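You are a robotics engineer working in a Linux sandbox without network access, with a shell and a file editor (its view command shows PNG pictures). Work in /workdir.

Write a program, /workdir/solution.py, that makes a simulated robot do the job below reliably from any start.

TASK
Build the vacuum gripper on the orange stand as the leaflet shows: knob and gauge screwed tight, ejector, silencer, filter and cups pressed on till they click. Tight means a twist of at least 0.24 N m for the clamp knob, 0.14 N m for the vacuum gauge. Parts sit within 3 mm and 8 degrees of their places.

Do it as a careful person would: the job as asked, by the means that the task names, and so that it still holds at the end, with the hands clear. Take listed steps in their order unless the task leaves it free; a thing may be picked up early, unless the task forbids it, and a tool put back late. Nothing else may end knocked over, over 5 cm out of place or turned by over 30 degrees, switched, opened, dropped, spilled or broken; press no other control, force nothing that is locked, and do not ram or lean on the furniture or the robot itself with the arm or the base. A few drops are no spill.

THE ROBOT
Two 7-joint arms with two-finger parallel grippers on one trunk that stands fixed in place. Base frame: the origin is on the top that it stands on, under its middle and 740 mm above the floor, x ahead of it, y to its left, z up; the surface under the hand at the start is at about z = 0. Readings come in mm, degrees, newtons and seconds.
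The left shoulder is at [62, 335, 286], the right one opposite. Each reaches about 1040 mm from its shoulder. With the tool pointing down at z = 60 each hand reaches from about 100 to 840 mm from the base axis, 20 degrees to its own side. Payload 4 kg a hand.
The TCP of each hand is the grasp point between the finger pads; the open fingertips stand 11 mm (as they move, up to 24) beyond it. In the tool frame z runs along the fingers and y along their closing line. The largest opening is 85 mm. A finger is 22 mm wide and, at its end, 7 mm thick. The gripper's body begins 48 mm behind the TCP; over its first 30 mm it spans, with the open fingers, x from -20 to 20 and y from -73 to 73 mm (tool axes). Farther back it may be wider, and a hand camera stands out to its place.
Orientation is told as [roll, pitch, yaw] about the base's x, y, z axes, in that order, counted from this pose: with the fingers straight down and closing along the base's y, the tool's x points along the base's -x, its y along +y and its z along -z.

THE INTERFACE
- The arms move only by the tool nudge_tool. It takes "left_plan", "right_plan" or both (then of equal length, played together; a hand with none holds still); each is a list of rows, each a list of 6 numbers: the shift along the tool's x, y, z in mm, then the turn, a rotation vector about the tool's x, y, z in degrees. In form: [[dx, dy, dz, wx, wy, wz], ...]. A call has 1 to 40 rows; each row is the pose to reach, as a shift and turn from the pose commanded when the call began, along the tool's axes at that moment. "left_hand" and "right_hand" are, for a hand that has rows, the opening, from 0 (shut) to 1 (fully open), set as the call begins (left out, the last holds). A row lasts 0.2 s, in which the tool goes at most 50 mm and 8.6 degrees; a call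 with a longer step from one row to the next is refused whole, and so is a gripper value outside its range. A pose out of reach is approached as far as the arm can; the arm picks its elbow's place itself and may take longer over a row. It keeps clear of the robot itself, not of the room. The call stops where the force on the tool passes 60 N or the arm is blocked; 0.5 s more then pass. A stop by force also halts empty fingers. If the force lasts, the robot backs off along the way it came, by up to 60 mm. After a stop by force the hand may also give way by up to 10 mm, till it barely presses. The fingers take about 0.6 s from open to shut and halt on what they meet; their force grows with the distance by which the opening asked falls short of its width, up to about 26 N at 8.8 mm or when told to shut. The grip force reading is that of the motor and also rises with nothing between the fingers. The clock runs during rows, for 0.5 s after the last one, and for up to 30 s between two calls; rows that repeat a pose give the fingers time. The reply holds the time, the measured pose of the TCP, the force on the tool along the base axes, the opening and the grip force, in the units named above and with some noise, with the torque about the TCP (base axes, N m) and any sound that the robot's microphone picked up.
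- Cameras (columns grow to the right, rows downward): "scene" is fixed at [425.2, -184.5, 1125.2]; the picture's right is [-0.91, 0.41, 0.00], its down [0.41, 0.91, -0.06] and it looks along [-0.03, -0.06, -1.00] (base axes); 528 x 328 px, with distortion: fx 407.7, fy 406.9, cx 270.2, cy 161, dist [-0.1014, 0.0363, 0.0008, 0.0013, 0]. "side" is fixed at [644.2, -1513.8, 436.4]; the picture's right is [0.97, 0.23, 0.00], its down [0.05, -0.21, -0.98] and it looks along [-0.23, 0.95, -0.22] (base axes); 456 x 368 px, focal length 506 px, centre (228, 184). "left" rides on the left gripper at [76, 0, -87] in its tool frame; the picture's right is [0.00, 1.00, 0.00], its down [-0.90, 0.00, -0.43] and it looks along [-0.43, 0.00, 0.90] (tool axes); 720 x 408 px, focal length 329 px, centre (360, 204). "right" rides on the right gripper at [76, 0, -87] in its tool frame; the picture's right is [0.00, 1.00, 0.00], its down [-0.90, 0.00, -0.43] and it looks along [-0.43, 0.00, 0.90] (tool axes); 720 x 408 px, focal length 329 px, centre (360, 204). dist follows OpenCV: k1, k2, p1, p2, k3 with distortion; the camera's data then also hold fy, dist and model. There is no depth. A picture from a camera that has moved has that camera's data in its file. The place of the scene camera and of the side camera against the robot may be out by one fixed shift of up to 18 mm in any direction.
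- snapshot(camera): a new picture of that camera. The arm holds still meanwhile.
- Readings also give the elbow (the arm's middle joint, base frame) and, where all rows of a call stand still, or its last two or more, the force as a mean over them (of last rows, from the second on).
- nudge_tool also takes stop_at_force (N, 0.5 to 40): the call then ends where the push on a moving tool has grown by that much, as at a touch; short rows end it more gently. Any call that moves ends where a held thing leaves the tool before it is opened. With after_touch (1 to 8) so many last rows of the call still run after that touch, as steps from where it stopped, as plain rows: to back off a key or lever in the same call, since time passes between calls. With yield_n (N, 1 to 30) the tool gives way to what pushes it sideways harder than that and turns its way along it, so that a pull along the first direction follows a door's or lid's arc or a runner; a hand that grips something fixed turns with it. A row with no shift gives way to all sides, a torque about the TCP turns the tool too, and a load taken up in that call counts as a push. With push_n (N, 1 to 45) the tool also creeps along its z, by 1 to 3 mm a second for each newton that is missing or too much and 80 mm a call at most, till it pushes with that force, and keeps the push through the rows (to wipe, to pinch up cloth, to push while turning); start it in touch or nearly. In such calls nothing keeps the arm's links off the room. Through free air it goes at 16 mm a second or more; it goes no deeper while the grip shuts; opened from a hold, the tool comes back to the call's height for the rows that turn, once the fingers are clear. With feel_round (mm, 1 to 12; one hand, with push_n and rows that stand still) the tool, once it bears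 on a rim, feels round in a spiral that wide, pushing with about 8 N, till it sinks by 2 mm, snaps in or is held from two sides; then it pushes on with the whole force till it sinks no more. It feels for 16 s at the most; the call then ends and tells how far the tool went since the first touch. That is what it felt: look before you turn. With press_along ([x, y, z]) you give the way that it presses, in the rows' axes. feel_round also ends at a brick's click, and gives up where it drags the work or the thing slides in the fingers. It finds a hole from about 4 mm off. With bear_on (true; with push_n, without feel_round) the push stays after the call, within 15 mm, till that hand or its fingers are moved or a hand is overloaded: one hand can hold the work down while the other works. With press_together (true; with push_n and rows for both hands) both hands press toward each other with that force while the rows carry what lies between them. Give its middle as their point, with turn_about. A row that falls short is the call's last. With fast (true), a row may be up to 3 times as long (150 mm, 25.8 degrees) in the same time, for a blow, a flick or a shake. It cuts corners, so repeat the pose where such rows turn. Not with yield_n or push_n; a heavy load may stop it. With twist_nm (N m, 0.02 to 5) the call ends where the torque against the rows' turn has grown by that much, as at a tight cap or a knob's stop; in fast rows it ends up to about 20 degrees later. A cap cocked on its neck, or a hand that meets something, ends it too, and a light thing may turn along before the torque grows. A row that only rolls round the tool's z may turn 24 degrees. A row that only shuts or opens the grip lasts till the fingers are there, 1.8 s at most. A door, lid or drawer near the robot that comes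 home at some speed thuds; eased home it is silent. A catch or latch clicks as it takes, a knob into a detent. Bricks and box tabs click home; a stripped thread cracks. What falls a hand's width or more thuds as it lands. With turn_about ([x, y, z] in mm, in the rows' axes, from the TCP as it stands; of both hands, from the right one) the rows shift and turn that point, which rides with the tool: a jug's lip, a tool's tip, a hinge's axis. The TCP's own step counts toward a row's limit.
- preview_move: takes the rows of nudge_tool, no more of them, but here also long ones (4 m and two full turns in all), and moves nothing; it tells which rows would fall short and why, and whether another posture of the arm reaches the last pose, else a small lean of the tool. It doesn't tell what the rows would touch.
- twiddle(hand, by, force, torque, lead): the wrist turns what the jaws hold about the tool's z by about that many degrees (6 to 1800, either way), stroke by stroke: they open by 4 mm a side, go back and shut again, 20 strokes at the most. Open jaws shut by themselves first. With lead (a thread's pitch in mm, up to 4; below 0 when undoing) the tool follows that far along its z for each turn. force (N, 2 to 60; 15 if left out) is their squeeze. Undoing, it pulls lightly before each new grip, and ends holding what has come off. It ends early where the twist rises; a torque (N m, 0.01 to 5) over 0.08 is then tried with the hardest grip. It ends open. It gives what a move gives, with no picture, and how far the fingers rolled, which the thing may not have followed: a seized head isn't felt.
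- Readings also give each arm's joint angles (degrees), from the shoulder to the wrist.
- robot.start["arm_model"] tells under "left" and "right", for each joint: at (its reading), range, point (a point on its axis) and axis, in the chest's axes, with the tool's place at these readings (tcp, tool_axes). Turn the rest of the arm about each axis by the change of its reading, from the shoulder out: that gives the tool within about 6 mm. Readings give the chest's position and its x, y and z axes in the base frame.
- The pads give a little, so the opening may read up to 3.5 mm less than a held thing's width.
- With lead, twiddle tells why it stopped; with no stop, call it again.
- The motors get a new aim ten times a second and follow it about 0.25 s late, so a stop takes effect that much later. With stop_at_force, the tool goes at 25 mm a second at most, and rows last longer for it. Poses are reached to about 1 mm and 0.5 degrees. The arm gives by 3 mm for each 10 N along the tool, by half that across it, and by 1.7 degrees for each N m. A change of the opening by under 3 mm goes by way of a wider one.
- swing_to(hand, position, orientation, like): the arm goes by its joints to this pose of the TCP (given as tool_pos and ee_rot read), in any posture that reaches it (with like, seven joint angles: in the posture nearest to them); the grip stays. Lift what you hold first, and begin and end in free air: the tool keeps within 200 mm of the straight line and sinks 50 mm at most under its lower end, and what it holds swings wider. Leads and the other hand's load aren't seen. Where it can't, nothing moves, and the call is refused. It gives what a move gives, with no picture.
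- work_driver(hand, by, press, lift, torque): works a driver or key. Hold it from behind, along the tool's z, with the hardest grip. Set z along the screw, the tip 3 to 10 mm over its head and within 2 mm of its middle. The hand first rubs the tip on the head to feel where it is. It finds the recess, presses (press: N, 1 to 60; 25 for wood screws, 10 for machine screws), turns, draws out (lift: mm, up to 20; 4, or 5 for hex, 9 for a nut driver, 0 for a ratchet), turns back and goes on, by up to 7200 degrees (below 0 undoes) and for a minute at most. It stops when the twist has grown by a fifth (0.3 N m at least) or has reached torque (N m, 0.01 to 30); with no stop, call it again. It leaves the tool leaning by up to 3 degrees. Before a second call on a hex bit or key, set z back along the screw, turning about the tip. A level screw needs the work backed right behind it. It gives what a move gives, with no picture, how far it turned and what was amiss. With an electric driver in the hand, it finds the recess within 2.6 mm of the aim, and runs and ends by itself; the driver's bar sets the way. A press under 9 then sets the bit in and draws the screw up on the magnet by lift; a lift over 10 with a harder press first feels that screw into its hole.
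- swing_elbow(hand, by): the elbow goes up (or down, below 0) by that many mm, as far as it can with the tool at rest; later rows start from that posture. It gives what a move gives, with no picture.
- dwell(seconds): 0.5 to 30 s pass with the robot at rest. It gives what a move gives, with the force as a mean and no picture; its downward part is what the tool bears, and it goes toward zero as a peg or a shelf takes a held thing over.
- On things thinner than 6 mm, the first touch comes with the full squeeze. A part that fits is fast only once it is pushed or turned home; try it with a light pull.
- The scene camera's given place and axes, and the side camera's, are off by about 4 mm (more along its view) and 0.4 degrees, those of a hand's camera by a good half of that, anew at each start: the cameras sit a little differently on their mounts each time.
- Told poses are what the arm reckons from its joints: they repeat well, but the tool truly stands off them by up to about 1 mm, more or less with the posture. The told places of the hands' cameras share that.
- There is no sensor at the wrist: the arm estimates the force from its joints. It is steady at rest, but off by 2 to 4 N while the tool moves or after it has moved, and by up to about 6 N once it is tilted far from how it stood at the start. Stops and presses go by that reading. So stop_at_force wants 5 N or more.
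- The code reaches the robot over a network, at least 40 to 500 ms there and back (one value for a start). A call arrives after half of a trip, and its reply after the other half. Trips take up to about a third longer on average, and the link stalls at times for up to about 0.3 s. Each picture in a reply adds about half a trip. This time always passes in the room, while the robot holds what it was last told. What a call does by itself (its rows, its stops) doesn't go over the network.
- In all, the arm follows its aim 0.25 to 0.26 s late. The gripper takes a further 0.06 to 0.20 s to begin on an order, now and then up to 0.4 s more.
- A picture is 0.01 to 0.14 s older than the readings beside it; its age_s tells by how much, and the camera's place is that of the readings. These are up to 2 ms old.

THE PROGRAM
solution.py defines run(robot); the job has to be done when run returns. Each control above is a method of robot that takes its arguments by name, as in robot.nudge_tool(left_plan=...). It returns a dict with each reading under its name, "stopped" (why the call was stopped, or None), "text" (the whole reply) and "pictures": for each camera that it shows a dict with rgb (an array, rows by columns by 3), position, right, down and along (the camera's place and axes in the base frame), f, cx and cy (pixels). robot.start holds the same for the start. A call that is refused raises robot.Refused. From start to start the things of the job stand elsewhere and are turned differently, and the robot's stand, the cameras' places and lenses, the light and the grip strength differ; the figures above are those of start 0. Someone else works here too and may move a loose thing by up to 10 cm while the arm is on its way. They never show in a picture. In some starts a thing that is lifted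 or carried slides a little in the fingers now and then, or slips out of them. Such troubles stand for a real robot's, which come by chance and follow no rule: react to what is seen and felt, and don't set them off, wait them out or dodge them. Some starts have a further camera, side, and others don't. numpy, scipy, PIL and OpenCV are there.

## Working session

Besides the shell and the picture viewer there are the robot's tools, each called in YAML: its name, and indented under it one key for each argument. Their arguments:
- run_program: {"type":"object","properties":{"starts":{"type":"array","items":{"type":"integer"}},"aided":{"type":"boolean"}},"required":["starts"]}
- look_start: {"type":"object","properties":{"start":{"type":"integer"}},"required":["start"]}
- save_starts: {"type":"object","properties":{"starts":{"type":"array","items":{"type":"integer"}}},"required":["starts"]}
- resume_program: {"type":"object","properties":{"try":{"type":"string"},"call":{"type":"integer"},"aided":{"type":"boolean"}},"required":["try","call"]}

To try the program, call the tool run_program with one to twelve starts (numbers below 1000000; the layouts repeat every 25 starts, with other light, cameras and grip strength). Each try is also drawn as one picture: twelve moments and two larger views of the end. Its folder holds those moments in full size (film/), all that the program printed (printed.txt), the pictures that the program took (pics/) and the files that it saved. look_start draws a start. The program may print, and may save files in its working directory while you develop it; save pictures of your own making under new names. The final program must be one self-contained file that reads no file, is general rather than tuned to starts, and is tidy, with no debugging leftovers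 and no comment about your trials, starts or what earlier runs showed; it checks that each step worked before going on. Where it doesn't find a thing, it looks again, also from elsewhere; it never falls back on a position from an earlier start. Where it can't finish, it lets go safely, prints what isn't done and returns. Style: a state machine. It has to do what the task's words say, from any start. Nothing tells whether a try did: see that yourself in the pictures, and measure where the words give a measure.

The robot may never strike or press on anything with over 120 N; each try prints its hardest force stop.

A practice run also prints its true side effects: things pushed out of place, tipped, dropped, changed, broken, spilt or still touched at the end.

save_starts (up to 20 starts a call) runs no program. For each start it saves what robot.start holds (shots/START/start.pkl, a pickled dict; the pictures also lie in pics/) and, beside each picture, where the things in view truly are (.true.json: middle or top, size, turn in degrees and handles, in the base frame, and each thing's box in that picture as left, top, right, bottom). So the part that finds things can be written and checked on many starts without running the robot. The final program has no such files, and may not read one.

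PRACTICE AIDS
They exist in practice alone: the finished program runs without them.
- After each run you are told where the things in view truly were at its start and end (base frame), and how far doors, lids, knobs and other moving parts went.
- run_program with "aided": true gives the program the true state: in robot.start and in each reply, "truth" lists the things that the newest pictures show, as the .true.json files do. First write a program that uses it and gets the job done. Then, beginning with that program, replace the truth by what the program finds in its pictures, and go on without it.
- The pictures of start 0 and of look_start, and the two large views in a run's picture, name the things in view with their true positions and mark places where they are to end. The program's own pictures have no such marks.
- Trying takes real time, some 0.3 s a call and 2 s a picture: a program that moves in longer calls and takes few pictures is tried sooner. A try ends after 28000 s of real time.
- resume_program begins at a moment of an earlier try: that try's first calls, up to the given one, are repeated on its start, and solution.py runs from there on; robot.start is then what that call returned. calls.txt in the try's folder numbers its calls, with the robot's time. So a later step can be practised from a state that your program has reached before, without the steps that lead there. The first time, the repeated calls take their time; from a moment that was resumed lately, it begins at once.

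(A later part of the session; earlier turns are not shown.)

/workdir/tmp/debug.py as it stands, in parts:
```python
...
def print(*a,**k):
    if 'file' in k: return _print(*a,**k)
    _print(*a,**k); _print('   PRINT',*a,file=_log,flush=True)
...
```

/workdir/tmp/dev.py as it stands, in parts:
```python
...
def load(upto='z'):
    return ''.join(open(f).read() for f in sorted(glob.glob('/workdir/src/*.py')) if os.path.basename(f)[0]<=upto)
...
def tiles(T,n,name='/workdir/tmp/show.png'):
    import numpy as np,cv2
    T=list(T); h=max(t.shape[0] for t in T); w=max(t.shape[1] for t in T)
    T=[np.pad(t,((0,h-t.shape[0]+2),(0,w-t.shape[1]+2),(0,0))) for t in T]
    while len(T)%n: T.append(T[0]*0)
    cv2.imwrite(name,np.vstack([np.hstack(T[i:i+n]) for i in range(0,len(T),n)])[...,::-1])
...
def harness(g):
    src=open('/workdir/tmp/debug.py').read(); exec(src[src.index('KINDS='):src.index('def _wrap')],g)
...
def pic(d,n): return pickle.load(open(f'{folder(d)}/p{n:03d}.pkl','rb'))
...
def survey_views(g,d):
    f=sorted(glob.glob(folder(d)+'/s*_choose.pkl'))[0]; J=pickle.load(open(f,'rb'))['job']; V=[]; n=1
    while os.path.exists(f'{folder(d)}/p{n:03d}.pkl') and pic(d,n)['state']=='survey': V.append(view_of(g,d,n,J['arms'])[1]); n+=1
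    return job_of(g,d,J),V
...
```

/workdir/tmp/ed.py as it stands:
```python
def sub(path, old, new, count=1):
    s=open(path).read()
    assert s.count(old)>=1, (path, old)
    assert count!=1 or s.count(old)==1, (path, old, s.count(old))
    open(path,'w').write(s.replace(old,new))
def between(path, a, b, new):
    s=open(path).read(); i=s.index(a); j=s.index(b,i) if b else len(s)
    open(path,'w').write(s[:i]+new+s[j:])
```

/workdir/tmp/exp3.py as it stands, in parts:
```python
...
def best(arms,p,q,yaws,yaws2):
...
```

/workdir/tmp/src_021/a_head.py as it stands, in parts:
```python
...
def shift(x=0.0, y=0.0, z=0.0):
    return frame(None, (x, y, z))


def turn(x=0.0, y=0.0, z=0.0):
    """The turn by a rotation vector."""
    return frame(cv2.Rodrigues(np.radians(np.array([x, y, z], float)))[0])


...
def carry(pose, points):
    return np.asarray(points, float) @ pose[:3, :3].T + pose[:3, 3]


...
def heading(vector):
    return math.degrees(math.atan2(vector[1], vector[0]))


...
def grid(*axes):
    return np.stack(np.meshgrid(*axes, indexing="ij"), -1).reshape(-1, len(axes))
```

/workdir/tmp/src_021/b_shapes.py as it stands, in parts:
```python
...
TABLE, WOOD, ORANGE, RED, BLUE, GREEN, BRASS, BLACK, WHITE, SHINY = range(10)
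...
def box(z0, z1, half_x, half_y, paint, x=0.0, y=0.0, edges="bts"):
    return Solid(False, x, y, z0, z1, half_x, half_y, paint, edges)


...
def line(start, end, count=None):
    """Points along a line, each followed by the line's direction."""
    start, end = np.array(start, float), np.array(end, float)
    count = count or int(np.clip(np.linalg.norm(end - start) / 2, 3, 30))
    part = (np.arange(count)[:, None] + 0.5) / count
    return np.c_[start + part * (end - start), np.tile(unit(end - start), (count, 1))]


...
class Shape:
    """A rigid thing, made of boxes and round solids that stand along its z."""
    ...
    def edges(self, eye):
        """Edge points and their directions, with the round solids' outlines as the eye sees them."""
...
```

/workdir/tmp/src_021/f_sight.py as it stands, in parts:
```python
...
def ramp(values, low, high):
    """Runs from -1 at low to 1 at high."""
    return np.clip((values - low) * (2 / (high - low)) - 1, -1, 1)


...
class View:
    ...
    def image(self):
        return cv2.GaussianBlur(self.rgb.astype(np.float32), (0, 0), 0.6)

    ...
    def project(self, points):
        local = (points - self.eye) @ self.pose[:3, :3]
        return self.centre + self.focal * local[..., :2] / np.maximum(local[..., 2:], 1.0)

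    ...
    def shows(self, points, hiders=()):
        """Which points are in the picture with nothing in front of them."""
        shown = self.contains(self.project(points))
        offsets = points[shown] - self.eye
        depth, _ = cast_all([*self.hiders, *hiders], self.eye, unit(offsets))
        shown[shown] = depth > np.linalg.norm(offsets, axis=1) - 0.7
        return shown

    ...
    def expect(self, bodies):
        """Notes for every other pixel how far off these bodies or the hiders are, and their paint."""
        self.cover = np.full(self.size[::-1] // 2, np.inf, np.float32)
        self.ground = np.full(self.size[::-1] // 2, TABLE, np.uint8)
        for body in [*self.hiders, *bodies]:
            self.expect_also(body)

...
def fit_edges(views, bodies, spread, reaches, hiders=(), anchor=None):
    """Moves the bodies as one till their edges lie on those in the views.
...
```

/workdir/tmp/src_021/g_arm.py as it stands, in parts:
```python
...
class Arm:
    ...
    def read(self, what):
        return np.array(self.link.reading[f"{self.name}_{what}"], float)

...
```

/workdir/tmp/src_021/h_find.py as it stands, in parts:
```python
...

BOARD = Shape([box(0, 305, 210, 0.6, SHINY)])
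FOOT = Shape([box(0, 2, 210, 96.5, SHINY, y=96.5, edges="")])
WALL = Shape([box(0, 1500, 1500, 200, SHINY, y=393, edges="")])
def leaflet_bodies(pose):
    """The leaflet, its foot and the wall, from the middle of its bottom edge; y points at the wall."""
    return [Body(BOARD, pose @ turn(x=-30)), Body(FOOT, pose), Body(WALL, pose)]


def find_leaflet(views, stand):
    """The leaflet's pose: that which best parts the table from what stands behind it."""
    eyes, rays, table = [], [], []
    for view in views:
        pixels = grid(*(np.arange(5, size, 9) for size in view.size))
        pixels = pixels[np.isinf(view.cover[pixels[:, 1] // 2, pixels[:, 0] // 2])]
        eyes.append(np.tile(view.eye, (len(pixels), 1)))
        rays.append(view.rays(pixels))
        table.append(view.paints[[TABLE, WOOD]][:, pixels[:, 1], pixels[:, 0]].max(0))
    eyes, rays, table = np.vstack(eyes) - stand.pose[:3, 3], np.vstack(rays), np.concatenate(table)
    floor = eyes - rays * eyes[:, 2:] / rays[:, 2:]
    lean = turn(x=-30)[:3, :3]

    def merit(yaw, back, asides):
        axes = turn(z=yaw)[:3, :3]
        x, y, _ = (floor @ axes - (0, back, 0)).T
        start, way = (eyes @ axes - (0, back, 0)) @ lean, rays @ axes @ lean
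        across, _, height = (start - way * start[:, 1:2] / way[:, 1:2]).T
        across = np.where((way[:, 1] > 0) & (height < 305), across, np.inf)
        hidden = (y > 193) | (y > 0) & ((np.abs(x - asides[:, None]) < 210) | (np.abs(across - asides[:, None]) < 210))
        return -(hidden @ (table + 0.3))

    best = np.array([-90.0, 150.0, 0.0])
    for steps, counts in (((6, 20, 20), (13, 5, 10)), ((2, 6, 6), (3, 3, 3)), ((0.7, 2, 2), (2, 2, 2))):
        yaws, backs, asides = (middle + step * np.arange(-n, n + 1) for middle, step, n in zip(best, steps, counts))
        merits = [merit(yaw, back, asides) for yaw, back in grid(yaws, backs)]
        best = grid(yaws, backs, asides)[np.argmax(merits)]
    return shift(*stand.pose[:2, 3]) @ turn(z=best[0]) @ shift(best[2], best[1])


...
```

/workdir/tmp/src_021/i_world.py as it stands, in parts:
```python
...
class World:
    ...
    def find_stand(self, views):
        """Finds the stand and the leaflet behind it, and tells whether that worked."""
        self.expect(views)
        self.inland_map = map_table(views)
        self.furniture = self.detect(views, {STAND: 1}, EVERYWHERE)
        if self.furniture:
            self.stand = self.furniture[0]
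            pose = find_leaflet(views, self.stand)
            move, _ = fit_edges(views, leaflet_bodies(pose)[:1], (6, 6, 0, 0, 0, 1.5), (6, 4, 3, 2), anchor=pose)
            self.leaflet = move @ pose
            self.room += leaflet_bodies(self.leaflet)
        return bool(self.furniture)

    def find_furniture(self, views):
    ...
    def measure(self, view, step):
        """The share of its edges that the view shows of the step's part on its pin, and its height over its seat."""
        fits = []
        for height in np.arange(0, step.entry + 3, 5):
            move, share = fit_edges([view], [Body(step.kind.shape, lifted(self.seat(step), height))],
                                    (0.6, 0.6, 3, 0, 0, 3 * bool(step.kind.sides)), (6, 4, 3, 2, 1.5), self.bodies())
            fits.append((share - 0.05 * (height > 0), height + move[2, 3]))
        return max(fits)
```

View /workdir/tmp/show.png

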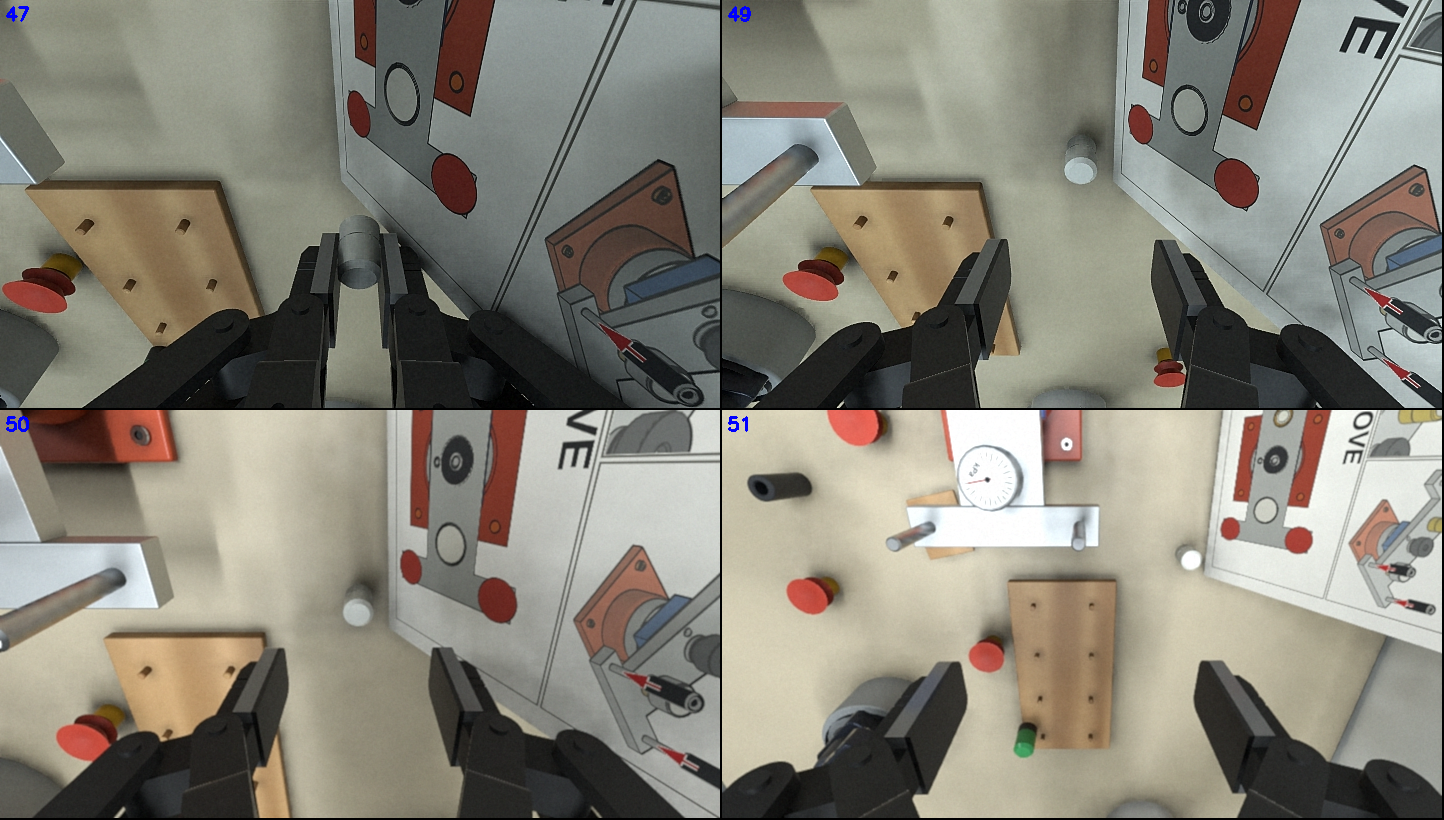

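```bash
cd /workdir/tmp && export OMP_NUM_THREADS=1; python3 - <<'E'
from dev import *
exec(load('k')); g=globals(); harness(g); np.set_printoptions(suppress=True,precision=1,linewidth=200)
R=[]
for d in sorted(glob.glob('/workdir/runs/01[5-9]_start*')+glob.glob('/workdir/runs/02*_start*')):
    f=sorted(glob.glob(d+'/s*_choose.pkl'))
    if not f or not os.path.exists(d+'/p001.pkl') or pic(d,1)['state']!='survey': continue
    J=pickle.load(open(f[0],'rb'))['job']; L=J['leaflet']; S=J['furniture'][0][1]
    rel=(L[:3,3]-S[:3,3])@L[:3,:3]
    s=int(d.split('start')[1]); R.append((s%25,os.path.basename(d),S[:2,3].round(),round(heading(L[:,0]),1),rel[:2].round()))
for r in sorted(R,key=lambda r:r[:2]): print(*r)
E
grep -rn "leaflet\|board" ../shots/0/pics/*.true.json | head -3 | cut -c1-300
```

```text
0 015_start200 [ 391. -175.] -44.0 [-60. 151.]
0 021_start400 [ 390. -175.] -44.0 [-58. 155.]
1 016_start301 [ 302. -250.] -88.4 [-77. 143.]
1 020_start301 [ 302. -250.] -88.4 [-77. 143.]
2 016_start302 [ 301. -249.] -89.4 [-23. 148.]
2 020_start302 [ 301. -250.] -89.4 [-24. 148.]
3 021_start403 [302. -50.] -90.0 [-39. 150.]
4 021_start404 [ 352. -101.] -90.0 [-40. 153.]
5 015_start205 [ 352. -100.] -88.1 [-129.  149.]
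5 021_start405 [ 352. -100.] -87.5 [-127.  150.]
6 021_start406 [252.  -0.] -89.4 [-31. 147.]
7 015_start207 [ 353. -200.] -89.8 [-39. 152.]
7 021_start407 [ 351. -200.] -90.0 [-39. 153.]
8 021_start408 [ 302. -150.] -89.6 [-59. 153.]
9 015_start209 [ 353. -200.] -91.2 [-42. 151.]
9 021_start409 [ 352. -200.] -89.9 [-39. 152.]
10 021_start410 [ 351. -199.] -90.1 [-48. 150.]
11 021_start411 [ 302. -150.] -89.3 [-88. 156.]
12 021_start412 [ 352. -100.] -90.0 [-91. 147.]
13 016_start313 [320. 105.] -135.0 [-43. 150.]
13 020_start313 [320. 104.] -135.0 [-43. 150.]
14 021_start414 [ 352. -100.] -89.9 [-40. 151.]
15 022_start415 [ 352. -200.] -89.9 [-30. 151.]
16 022_start416 [319. 104.] -134.6 [-78. 140.]
16 022_start441 [319. 104.] -136.9 [-153.  162.]
17 022_start417 [352. -99.] -87.0 [-42. 148.]
18 022_start418 [320. 105.] -136.7 [-50. 147.]
18 022_start443 [320. 104.] -135.9 [-48. 148.]
19 022_start419 [ 351. -200.] -89.8 [-38. 151.]
19 022_start444 [ 352. -200.] -90.7 [-42. 151.]
20 022_start420 [ 392. -175.] -44.3 [ -7. 154.]
21 022_start421 [351. -99.] -87.3 [-21. 149.]
22 022_start422 [ 353. -100.] -89.0 [-70. 147.]
23 022_start423 [ 301. -150.] -90.9 [ 13. 150.]
24 016_start324 [252. -99.] -90.0 [-76. 152.]
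24 020_start324 [ 252. -100.] -90.2 [-74. 152.]
```

```bash
cd /workdir/tmp && export OMP_NUM_THREADS=1; cat > t_leaf.py <<'E'
from dev import *
exec(load('k')); g=globals(); harness(g); np.set_printoptions(suppress=True,precision=1,linewidth=200)
T=[]
for d in sys.argv[1:]:
    job,V=survey_views(g,d); w=job.world; B=leaflet_bodies(w.leaflet)[0]
    e=carry(B.pose,B.shape.edges(np.zeros(3))[:,:3])
    order=sorted(range(len(V)),key=lambda i:-V[i].shows(e).sum())
    for i in [0,1]+[i for i in order if i>1][:2]:
        v=V[i]; im=v.rgb.copy()
        for u in v.project(e): cv2.circle(im,tuple(np.round(np.clip(u,-9,999)).astype(int)),3,(255,0,255),-1)
        im=cv2.resize(im,None,fx=.5,fy=.5,interpolation=cv2.INTER_AREA); cv2.putText(im,f'{d[-3:]}:{i+1}/{len(V)}',(3,14),0,.5,(0,0,255),1); T.append(im)
tiles(T,4)
E
python3 t_leaf.py 022_start441 022_start416 021_start405 022_start423 022_start417
```

```text
(no output)
```

View /workdir/tmp/show.png

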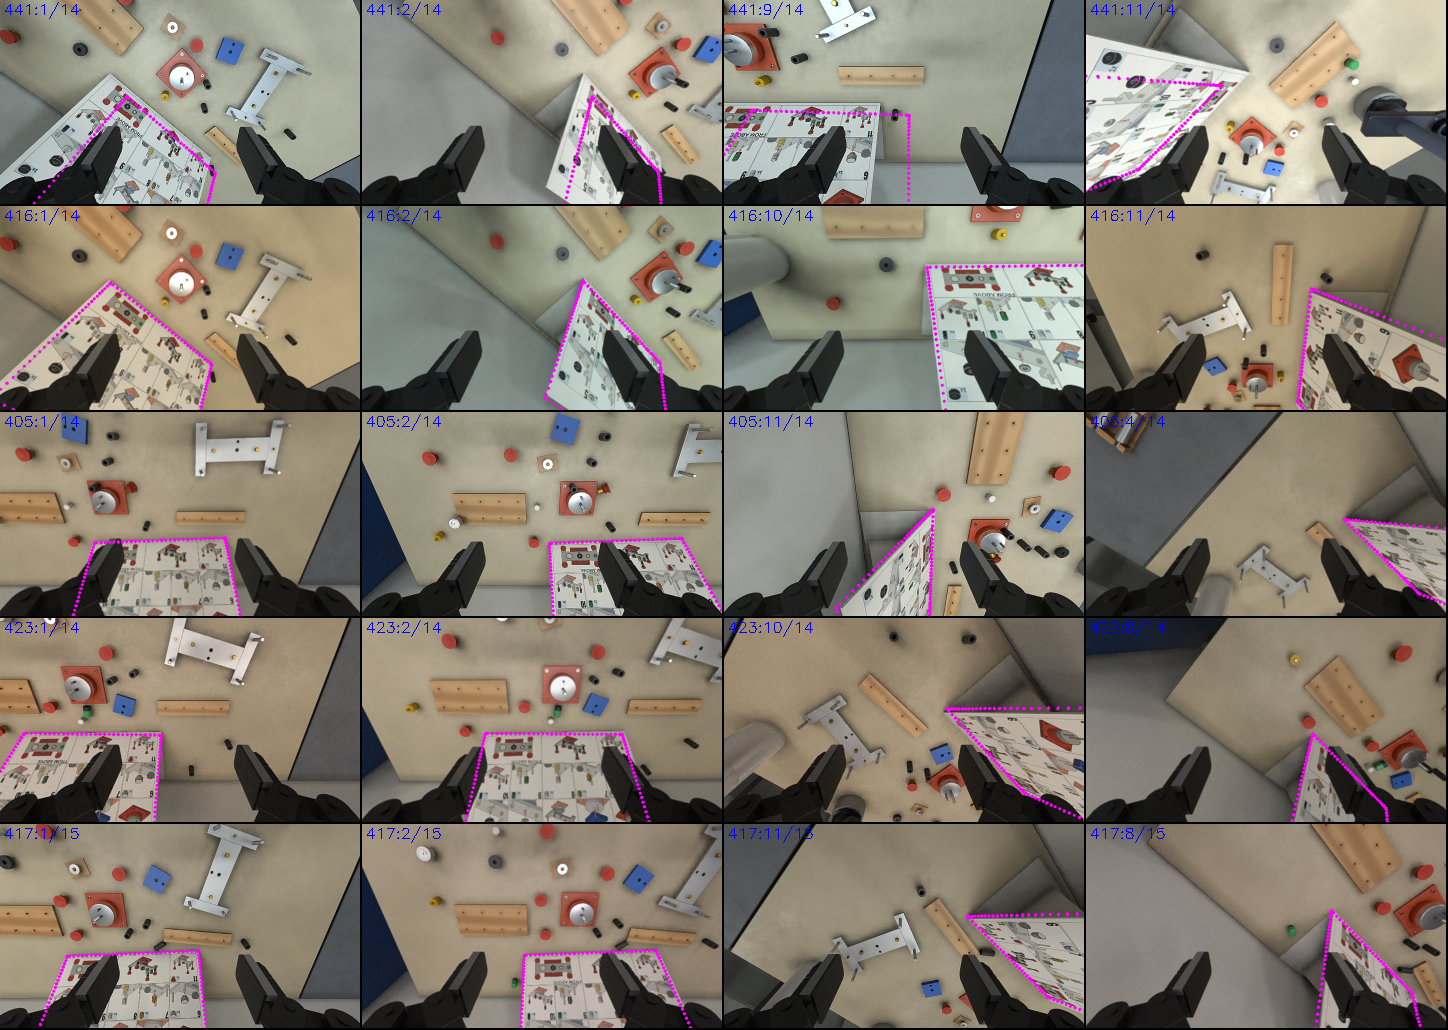

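```bash
cd /workdir/tmp && export OMP_NUM_THREADS=1; python3 - <<'E'
from dev import *
exec(load('k')); g=globals(); harness(g); np.set_printoptions(suppress=True,precision=1,linewidth=200)
T=[]
for d,i in (('022_start423',1),('022_start417',1),('022_start416',0),('021_start405',0),('021_start400',1),('022_start422',1)):
    job,V=survey_views(g,d); w=job.world; B=leaflet_bodies(w.leaflet)[0]; v=V[i]
    X,Z=np.meshgrid(np.arange(-235,235,1.),np.arange(325,-20,-1.))
    P=carry(B.pose,np.stack([X,0*X,Z],-1))
    im=cv2.remap(v.rgb,v.project(P).astype(np.float32),None,cv2.INTER_CUBIC)
    for t in range(-200,201,50): cv2.putText(im,str(t),(t+225,340),0,.33,(255,0,255),1); im[-22:-16,t+235]=255
    for t in range(0,301,50): cv2.putText(im,str(t),(0,329-t),0,.33,(255,0,255),1); im[325-t,20:27]=255
    T.append(im)
tiles(T,3)
E
```

```text
(no output)
```

View /workdir/tmp/show.png

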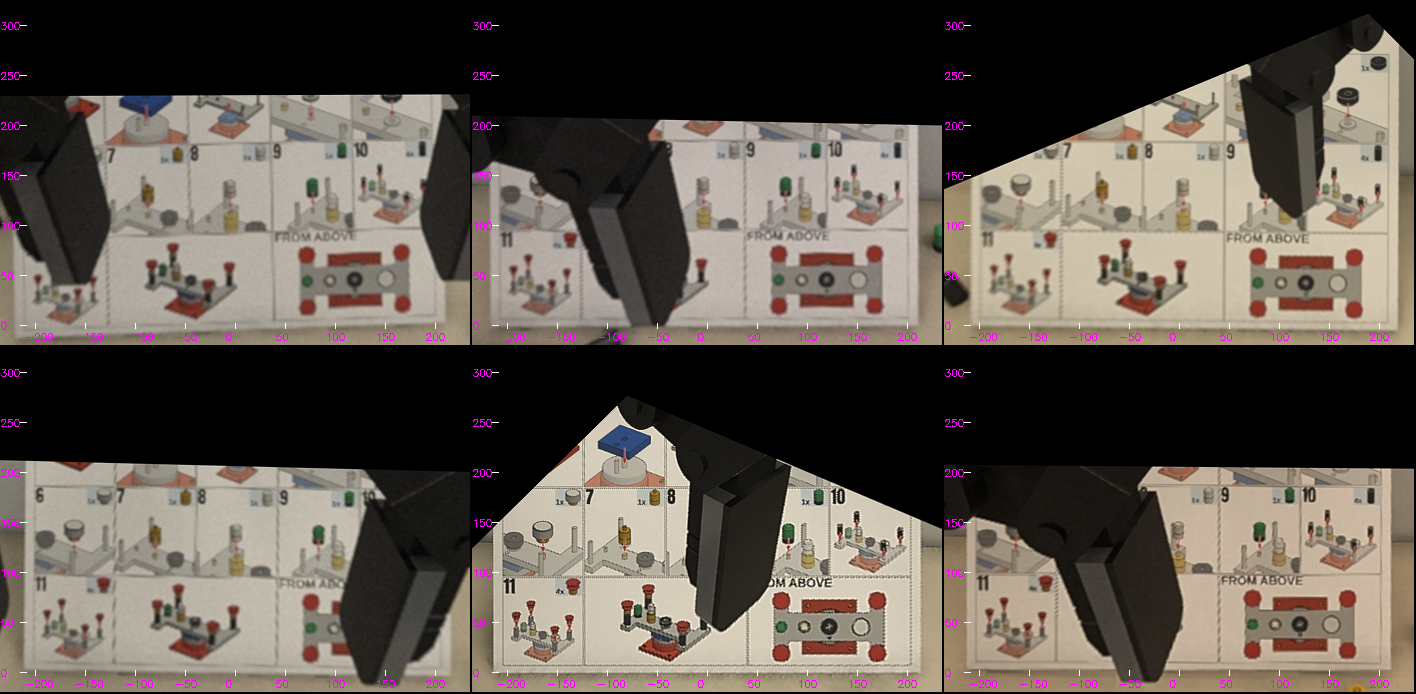

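```bash
cd /workdir/tmp && export OMP_NUM_THREADS=1; cat ed.py; cat > e1.py <<'E'
from ed import *
between('h_find','BOARD = Shape(','FOOT = Shape(','''BOARD = Shape([box(0, 305, 210, 0.6, SHINY)], [    # with the lines between its printed panels
    *(line((-204, -0.7, z), (204, -0.7, z)) for z in (96, 185)),
    *(line((x, -0.7, low), (x, -0.7, 185)) for x, low in ((-122, 7), (-41, 96), (41, 7), (122, 96)))])
''')
sub('h_find','''    """The leaflet's pose: that which best parts the table from what stands behind it."""
''','''    """The leaflet's pose: that which best parts the smooth table from the print and the wall, fitted to its lines."""
''')
sub('h_find','''        table.append(view.paints[[TABLE, WOOD]][:, pixels[:, 1], pixels[:, 0]].max(0))
''','''        light = cv2.GaussianBlur(np.log(view.image.mean(-1) + 6), (0, 0), 1)
        busy = cv2.dilate(cv2.morphologyEx(light, cv2.MORPH_BLACKHAT, np.ones((7, 7))), np.ones((21, 21)))
        plain = np.minimum(view.paints[[TABLE, WOOD]].max(0), ramp(busy, 0.16, 0.06))
        table.append(plain[pixels[:, 1], pixels[:, 0]])
''')
sub('h_find','''    return shift(*stand.pose[:2, 3]) @ turn(z=best[0]) @ shift(best[2], best[1])
''','''    fits = []
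    for aside, back in grid(np.arange(-40, 41, 10), (-10, 0, 10)) + best[[2, 1]]:
        pose = shift(*stand.pose[:2, 3]) @ turn(z=best[0]) @ shift(aside, back)
        move, share = fit_edges(views, leaflet_bodies(pose)[:1], (6, 6, 0, 0, 0, 2), (6, 4, 3, 2), anchor=pose)
        fits.append((share, move @ pose))
    find_leaflet.dbg=(best,sorted(f[0] for f in fits))
    return max(fits, key=lambda fit: fit[0])[1]
''')
sub('i_world','''            pose = find_leaflet(views, self.stand)
            move, _ = fit_edges(views, leaflet_bodies(pose)[:1], (6, 6, 0, 0, 0, 1.5), (6, 4, 3, 2), anchor=pose)
            self.leaflet = move @ pose
            self.room += leaflet_bodies(self.leaflet)
        return bool(self.furniture)
''','''            self.place_leaflet(views)
        return bool(self.furniture)

    def place_leaflet(self, views):
        for view in views:
            view.expect([*self.trunk, self.stand])
        self.leaflet = find_leaflet(views, self.stand)
        self.room = [*self.trunk, *leaflet_bodies(self.leaflet)]
''')
E
python3 e1.py; cat > t_leaf2.py <<'E'
from dev import *
exec(load('k')); g=globals(); harness(g); np.set_printoptions(suppress=True,precision=1,linewidth=200)
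D=[d for d in glob.glob('/workdir/runs/01[5-9]_start*')+glob.glob('/workdir/runs/02*_start*') if glob.glob(d+'/s*_choose.pkl') and os.path.exists(d+'/p001.pkl') and pic(d,1)['state']=='survey']
D.sort(key=lambda d:(int(d.split('start')[1])%25,d))
for d in D[int(sys.argv[1])::2]:
    job,V=survey_views(g,d); w=job.world; S=w.stand.pose; old=w.leaflet; out=[]
    f=lambda L:f"{heading(L[:,0]):.1f} {((L[:3,3]-S[:3,3])@L[:3,:3])[:2].round()}"
    for vs in (V[:2],V):
        t=time.time(); w.place_leaflet(vs); b,s=find_leaflet.dbg; out.append(f"{b} -> {f(w.leaflet)} s{s[-1]:.2f}/{s[13]:.2f} {time.time()-t:.0f}s")
    print(int(d.split('start')[1])%25,d[-12:],f(old),'|',' | '.join(out),flush=True)
E
(timeout 560 python3 t_leaf2.py 0 > l0.txt 2>&1 &  timeout 560 python3 t_leaf2.py 1 > l1.txt 2>&1; wait); sort -n l0.txt l1.txt | sed 's/  */ /g; s/\[ /[/g; s/\. / /g; s/_start/_/' | cut -c1-170
```

```text
def sub(path, old, new, count=1):
    s=open(path).read()
    assert s.count(old)>=1, (path, old)
    assert count!=1 or s.count(old)==1, (path, old, s.count(old))
    open(path,'w').write(s.replace(old,new))
def between(path, a, b, new):
    s=open(path).read(); i=s.index(a); j=s.index(b,i) if b else len(s)
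    open(path,'w').write(s[:i]+new+s[j:])
 ^^^^^^^^^^^^^^^
 ^^^^^^^^^^^^^^^
 t=time.time(); w.place_leaflet(vs); b,s=find_leaflet.dbg; out.append(f"{b} -> {f(w.leaflet)} s{s[-1]:.2f}/{s[13]:.2f} {time.time()-t:.0f}s")
 t=time.time(); w.place_leaflet(vs); b,s=find_leaflet.dbg; out.append(f"{b} -> {f(w.leaflet)} s{s[-1]:.2f}/{s[13]:.2f} {time.time()-t:.0f}s")
 File "/workdir/tmp/t_leaf2.py", line 9, in <module>
 File "/workdir/tmp/t_leaf2.py", line 9, in <module>
AttributeError: 'World' object has no attribute 'place_leaflet'
AttributeError: 'World' object has no attribute 'place_leaflet'
Traceback (most recent call last):
Traceback (most recent call last):Traceback (most recent call last):
  File "/workdir/tmp/e1.py", line 2, in <module>
    between('h_find','BOARD = Shape(','FOOT = Shape(','''BOARD = Shape([box(0, 305, 210, 0.6, SHINY)], [    # with the lines between its printed panels
    ~~~~~~~^^^^^^^^^^^^^^^^^^^^^^^^^^^^^^^^^^^^^^^^^^^^^^^^^^^^^^^^^^^^^^^^^^^^^^^^^^^^^^^^^^^^^^^^^^^^^^^^^^^^^^^^^^^^^^^^^^^^^^^^^^^^^^^^^^^^^^^^^^^^
  File "/workdir/tmp/ed.py", line 7, in between
    s=open(path).read(); i=s.index(a); j=s.index(b,i) if b else len(s)
      ~~~~^^^^^^
FileNotFoundError: [Errno 2] No such file or directory: 'h_find'
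```

```bash
cd /workdir/tmp && export OMP_NUM_THREADS=1; cat > ed.py <<'E'
def P(path): return path if '.' in path else f'/workdir/src/{path}.py'
def sub(path, old, new, count=1):
    path=P(path); s=open(path).read()
    assert s.count(old)>=1, (path, old)
    assert count!=1 or s.count(old)==1, (path, old, s.count(old))
    open(path,'w').write(s.replace(old,new))
def between(path, a, b, new):
    path=P(path); s=open(path).read(); i=s.index(a); j=s.index(b,i) if b else len(s)
    open(path,'w').write(s[:i]+new+s[j:])
E
python3 e1.py && (timeout 560 python3 t_leaf2.py 0 > l0.txt 2>&1 &  timeout 560 python3 t_leaf2.py 1 > l1.txt 2>&1; wait); sort -n l0.txt l1.txt | sed 's/  */ /g; s/\[ /[/g; s/\. / /g; s/_start/_/' | cut -c1-170
```

```text
0 015_200 -44.0 [-60 151.] | [-44 138 -72.] -> -43.9 [-61 146.] s0.64/0.24 0s | [-44.7 136 -66 ] -> -43.9 [-60 149.] s0.58/0.18 3s
0 021_400 -44.0 [-58 155.] | [-44.7 134 -74 ] -> -44.1 [-58 152.] s0.73/0.25 0s | [-44 138 -62.] -> -43.9 [-59 146.] s0.58/0.20 3s
1 016_301 -88.4 [-77 143.] | [-89.3 122 -80 ] -> -88.8 [-78 141.] s0.69/0.27 0s | [-89.3 128 -82 ] -> -88.6 [-78 139.] s0.49/0.24 2s
1 020_301 -88.4 [-77 143.] | [-89.3 124 -78 ] -> -88.5 [-77 143.] s0.72/0.28 0s | [-89.3 128 -92 ] -> -88.6 [-78 139.] s0.56/0.25 2s
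2 016_302 -89.4 [-23 148.] | [-89.3 126 -38 ] -> -89.8 [-24 147.] s0.75/0.24 0s | [-90 136 -30.] -> -89.5 [-24 145.] s0.61/0.28 3s
2 020_302 -89.4 [-24 148.] | [-89.3 126 -38 ] -> -89.8 [-24 147.] s0.83/0.25 0s | [-90 136 -38.] -> -89.4 [-24 145.] s0.61/0.24 2s
3 021_403 -90.0 [-39 150.] | [-90 128 -40.] -> -89.7 [-39 150.] s0.72/0.24 0s | [-90 136 -40.] -> -89.7 [-39 147.] s0.56/0.20 3s
4 021_404 -90.0 [-40 153.] | [-90 128 -42.] -> -89.9 [-40 143.] s0.59/0.25 0s | [-90 136 -44.] -> -90.2 [-39 148.] s0.50/0.24 2s
5 015_205 -88.1 [-129 149.] | [-90 124 -134.] -> -88.1 [-130 148.] s0.68/0.27 0s | [-89.3 134 -136 ] -> -88.4 [-130 142.] s0.55/0.27 2s
5 021_405 -87.5 [-127 150.] | [-90 126 -136.] -> -88.1 [-130 149.] s0.59/0.28 0s | [-90 136 -140.] -> -88.2 [-127 146.] s0.54/0.26 2s
6 021_406 -89.4 [-31 147.] | [-90.7 132 -38 ] -> -89.1 [-30 146.] s0.65/0.30 1s | [-90 134 -38.] -> -89.3 [-31 145.] s0.58/0.22 2s
7 015_207 -89.8 [-39 152.] | [-90.7 146 -44 ] -> -89.9 [-39 152.] s0.80/0.45 0s | [-90 136 -42.] -> -89.3 [-37 149.] s0.55/0.24 2s
7 021_407 -90.0 [-39 153.] | [-88 124 -42.] -> -89.9 [-39 144.] s0.63/0.21 0s | [-90 136 -48.] -> -89.6 [-37 148.] s0.53/0.22 2s
8 021_408 -89.6 [-59 153.] | [-88 130 -62.] -> -88.6 [-57 150.] s0.60/0.24 1s | [-90 138 -74.] -> -89.2 [-60 150.] s0.56/0.24 3s
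9 015_209 -91.2 [-42 151.] | [-89.3 118 -54 ] -> -88.3 [-36 137.] s0.40/0.21 0s | [-90 136 -44.] -> -89.9 [-40 144.] s0.57/0.23 2s
9 021_409 -89.9 [-39 152.] | [-88 130 -40.] -> -89.8 [-38 152.] s0.77/0.24 0s | [-90 136 -46.] -> -89.7 [-39 144.] s0.51/0.22 3s
10 021_410 -90.1 [-48 150.] | [-90 130 -62.] -> -90.1 [-48 149.] s0.68/0.24 0s | [-90 136 -60.] -> -89.4 [-47 146.] s0.58/0.20 3s
11 021_411 -89.3 [-88 156.] | [-88 144 -86.] -> -89.2 [-89 156.] s0.71/0.31 0s | [-90 138 -102.] -> -88.5 [-86 154.] s0.50/0.25 3s
12 021_412 -90.0 [-91 147.] | [-90 124 -88.] -> -89.5 [-88 147.] s0.71/0.22 0s | [-90.7 132 -92 ] -> -89.9 [-89 143.] s0.56/0.22 3s
13 016_313 -135.0 [-43 150.] | [-133.3 120 -34 ] -> -135.5 [-36 135.] s0.35/0.23 1s | [-135.3 136 -48 ] -> -134.9 [-38 149.] s0.54/0.20 3s
13 020_313 -135.0 [-43 150.] | [-134 122 -36.] -> -134.9 [-39 143.] s0.58/0.23 0s | [-134.7 136 -40 ] -> -135.3 [-41 145.] s0.56/0.24 2s
14 021_414 -89.9 [-40 151.] | [-90 126 -40.] -> -90.5 [-41 148.] s0.61/0.25 0s | [-90 138 -38.] -> -90.0 [-39 144.] s0.51/0.25 2s
15 022_415 -89.9 [-30 151.] | [-88.6 122 -50 ] -> -89.7 [-39 143.] s0.65/0.20 0s | [-90 140 -50.] -> -90.2 [-40 147.] s0.59/0.26 2s
16 022_416 -134.6 [-78 140.] | [-134 122 -70.] -> -135.2 [-75 134.] s0.61/0.24 0s | [-134.7 126 -72 ] -> -135.1 [-73 132.] s0.46/0.19 2s
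16 022_441 -136.9 [-153 162.] | [-134 124 -66.] -> -135.0 [-73 132.] s0.66/0.28 0s | [-134.7 128 -74 ] -> -135.1 [-73 133.] s0.62/0.28 2s
17 022_417 -87.0 [-42 148.] | [-88 126 -50.] -> -87.0 [-42 148.] s0.62/0.25 0s | [-90 136 -58.] -> -88.2 [-46 140.] s0.41/0.27 3s
18 022_418 -136.7 [-50 147.] | [-135.4 132 -44 ] -> -137.7 [-59 142.] s0.74/0.27 0s | [-135.3 134 -48 ] -> -137.5 [-57 141.] s0.53/0.20 2s
18 022_443 -135.9 [-48 148.] | [-135.3 132 -46 ] -> -137.9 [-57 140.] s0.66/0.27 1s | [-135.3 134 -50 ] -> -137.9 [-57 140.] s0.62/0.23 2s
19 022_419 -89.8 [-38 151.] | [-92.7 114 -58 ] -> -93.8 [-50 127.] s0.35/0.22 0s | [-90.7 136 -46 ] -> -89.7 [-38 148.] s0.62/0.22 2s
19 022_444 -90.7 [-42 151.] | [-89.3 122 -44 ] -> -90.1 [-41 145.] s0.63/0.21 0s | [-90 138 -40.] -> -90.0 [-39 146.] s0.55/0.22 2s
20 022_420 -44.3 [-7 154.] | [-46 120 -20.] -> -44.7 [-14 135.] s0.38/0.18 0s | [-44.7 140 -10 ] -> -44.7 [-10 149.] s0.51/0.18 3s
21 022_421 -87.3 [-21 149.] | [-90 122 -34.] -> -88.4 [-25 145.] s0.59/0.22 0s | [-90 138 -38.] -> -87.8 [-23 147.] s0.52/0.23 2s
22 022_422 -89.0 [-70 147.] | [-90 126 -72.] -> -88.9 [-69 148.] s0.62/0.23 0s | [-90 134 -74.] -> -89.1 [-70 147.] s0.57/0.18 2s
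23 022_423 -90.9 [13 150.] | [-90 128 4.] -> -88.9 [18 146.] s0.77/0.23 0s | [-90 130 4.] -> -89.0 [18 143.] s0.56/0.22 2s
24 016_324 -90.0 [-76 152.] | [-89.3 134 -74 ] -> -89.9 [-74 152.] s0.66/0.22 1s | [-90.7 140 -82 ] -> -90.2 [-75 151.] s0.53/0.20 3s
24 020_324 -90.2 [-74 152.] | [-88.7 136 -70 ] -> -90.1 [-75 152.] s0.63/0.20 0s | [-90 142 -80.] -> -90.0 [-76 151.] s0.50/0.19 3s
```

```bash
cd /workdir/tmp && export OMP_NUM_THREADS=1; python3 - <<'E'
from ed import *
sub('h_find',"for aside, back in grid(np.arange(-40, 41, 10), (-10, 0, 10)) + best[[2, 1]]:\n        pose = shift(*stand.pose[:2, 3]) @ turn(z=best[0]) @ shift(aside, back)",
"for yaw, back, aside in best + grid((-2, 2), range(0, 41, 10), range(-30, 31, 10)):\n        pose = shift(*stand.pose[:2, 3]) @ turn(z=yaw) @ shift(aside, back)")
sub('h_find',"    for steps, counts in (((6, 20, 20), (13, 5, 10)), ((2, 6, 6), (3, 3, 3)), ((0.7, 2, 2), (2, 2, 2))):","    for steps, counts in (((6, 20, 20), (13, 5, 10)), ((2, 6, 6), (3, 3, 3))):")
E
sed -i 's/s\[13\]/s[35]/' t_leaf2.py; (timeout 560 python3 t_leaf2.py 0 > l0.txt 2>&1 &  timeout 560 python3 t_leaf2.py 1 > l1.txt 2>&1; wait); sort -n l0.txt l1.txt | sed 's/| \[[^]]*\] ->/|/g; s/  */ /g; s/\[ /[/g; s/\. / /g; s/_start/_/' | cut -c1-170
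```

```text
0 015_200 -44.0 [-60 151.] | -44.2 [-60 151.] s0.74/0.30 1s | -43.6 [-59 150.] s0.59/0.23 5s
0 021_400 -44.0 [-58 155.] | -44.1 [-58 152.] s0.74/0.31 1s | -44.0 [-60 147.] s0.56/0.24 5s
1 016_301 -88.4 [-77 143.] | -88.5 [-77 143.] s0.74/0.31 1s | -88.2 [-78 137.] s0.57/0.27 4s
1 020_301 -88.4 [-77 143.] | -88.5 [-77 143.] s0.73/0.33 1s | -88.5 [-78 139.] s0.56/0.28 4s
2 016_302 -89.4 [-23 148.] | -89.7 [-24 147.] s0.76/0.32 1s | -89.5 [-24 145.] s0.61/0.26 4s
2 020_302 -89.4 [-24 148.] | -89.7 [-24 147.] s0.83/0.32 1s | -88.9 [-23 146.] s0.62/0.25 4s
3 021_403 -90.0 [-39 150.] | -89.6 [-38 150.] s0.72/0.32 1s | -89.6 [-39 147.] s0.55/0.25 4s
4 021_404 -90.0 [-40 153.] | -90.1 [-40 153.] s0.68/0.40 1s | -90.3 [-39 149.] s0.51/0.29 4s
5 015_205 -88.1 [-129 149.] | -88.0 [-130 148.] s0.68/0.35 1s | -87.9 [-129 144.] s0.56/0.29 4s
5 021_405 -87.5 [-127 150.] | -87.9 [-129 150.] s0.62/0.34 1s | -88.1 [-127 145.] s0.55/0.27 5s
6 021_406 -89.4 [-31 147.] | -88.9 [-30 146.] s0.65/0.32 1s | -90.0 [-34 146.] s0.52/0.26 5s
7 015_207 -89.8 [-39 152.] | -89.9 [-39 152.] s0.80/0.41 1s | -88.8 [-35 149.] s0.52/0.27 4s
7 021_407 -90.0 [-39 153.] | -90.0 [-39 152.] s0.84/0.32 1s | -90.2 [-39 148.] s0.56/0.24 4s
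8 021_408 -89.6 [-59 153.] | -89.5 [-60 153.] s0.77/0.35 1s | -89.3 [-60 150.] s0.54/0.27 4s
9 015_209 -91.2 [-42 151.] | -90.1 [-40 149.] s0.75/0.31 1s | -89.7 [-38 149.] s0.56/0.25 4s
9 021_409 -89.9 [-39 152.] | -89.7 [-38 152.] s0.84/0.39 1s | -88.8 [-37 149.] s0.51/0.26 4s
10 021_410 -90.1 [-48 150.] | -89.5 [-47 151.] s0.75/0.41 1s | -89.6 [-47 146.] s0.59/0.23 4s
11 021_411 -89.3 [-88 156.] | -89.1 [-89 156.] s0.74/0.38 1s | -88.7 [-88 154.] s0.54/0.27 4s
12 021_412 -90.0 [-91 147.] | -90.0 [-90 147.] s0.76/0.39 1s | -90.3 [-90 142.] s0.55/0.27 4s
13 016_313 -135.0 [-43 150.] | -135.2 [-43 149.] s0.68/0.31 1s | -134.9 [-38 149.] s0.54/0.26 4s
13 020_313 -135.0 [-43 150.] | -135.1 [-43 149.] s0.67/0.31 1s | -135.0 [-38 149.] s0.57/0.27 4s
14 021_414 -89.9 [-40 151.] | -89.9 [-39 151.] s0.69/0.40 1s | -89.4 [-38 147.] s0.52/0.29 4s
15 022_415 -89.9 [-30 151.] | -89.9 [-39 150.] s0.74/0.33 1s | -89.8 [-38 149.] s0.59/0.27 4s
16 022_416 -134.6 [-78 140.] | -135.2 [-75 133.] s0.64/0.29 1s | -135.3 [-73 131.] s0.48/0.22 4s
16 022_441 -136.9 [-153 162.] | -134.9 [-73 132.] s0.67/0.31 1s | -134.8 [-73 132.] s0.64/0.27 4s
17 022_417 -87.0 [-42 148.] | -87.0 [-42 148.] s0.63/0.37 1s | -86.5 [-40 142.] s0.50/0.24 5s
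18 022_418 -136.7 [-50 147.] | -137.6 [-59 143.] s0.74/0.25 1s | -137.7 [-56 143.] s0.56/0.23 4s
18 022_443 -135.9 [-48 148.] | -137.6 [-58 142.] s0.67/0.28 1s | -138.1 [-57 141.] s0.58/0.25 4s
19 022_419 -89.8 [-38 151.] | -89.8 [-38 151.] s0.82/0.34 1s | -89.7 [-38 148.] s0.61/0.25 4s
19 022_444 -90.7 [-42 151.] | -89.5 [-39 153.] s0.73/0.32 1s | -89.4 [-37 149.] s0.54/0.26 4s
20 022_420 -44.3 [-7 154.] | -45.5 [-10 151.] s0.70/0.27 1s | -45.1 [-11 148.] s0.52/0.24 5s
21 022_421 -87.3 [-21 149.] | -87.1 [-21 149.] s0.66/0.32 1s | -87.7 [-23 147.] s0.49/0.22 4s
22 022_422 -89.0 [-70 147.] | -88.9 [-70 148.] s0.62/0.30 1s | -89.1 [-70 147.] s0.57/0.25 4s
23 022_423 -90.9 [13 150.] | -88.8 [18 146.] s0.78/0.35 1s | -88.9 [18 143.] s0.57/0.27 4s
24 016_324 -90.0 [-76 152.] | -90.0 [-75 152.] s0.67/0.29 1s | -90.3 [-75 151.] s0.53/0.22 4s
24 020_324 -90.2 [-74 152.] | -89.9 [-75 152.] s0.67/0.27 1s | -90.3 [-76 150.] s0.48/0.23 4s
```

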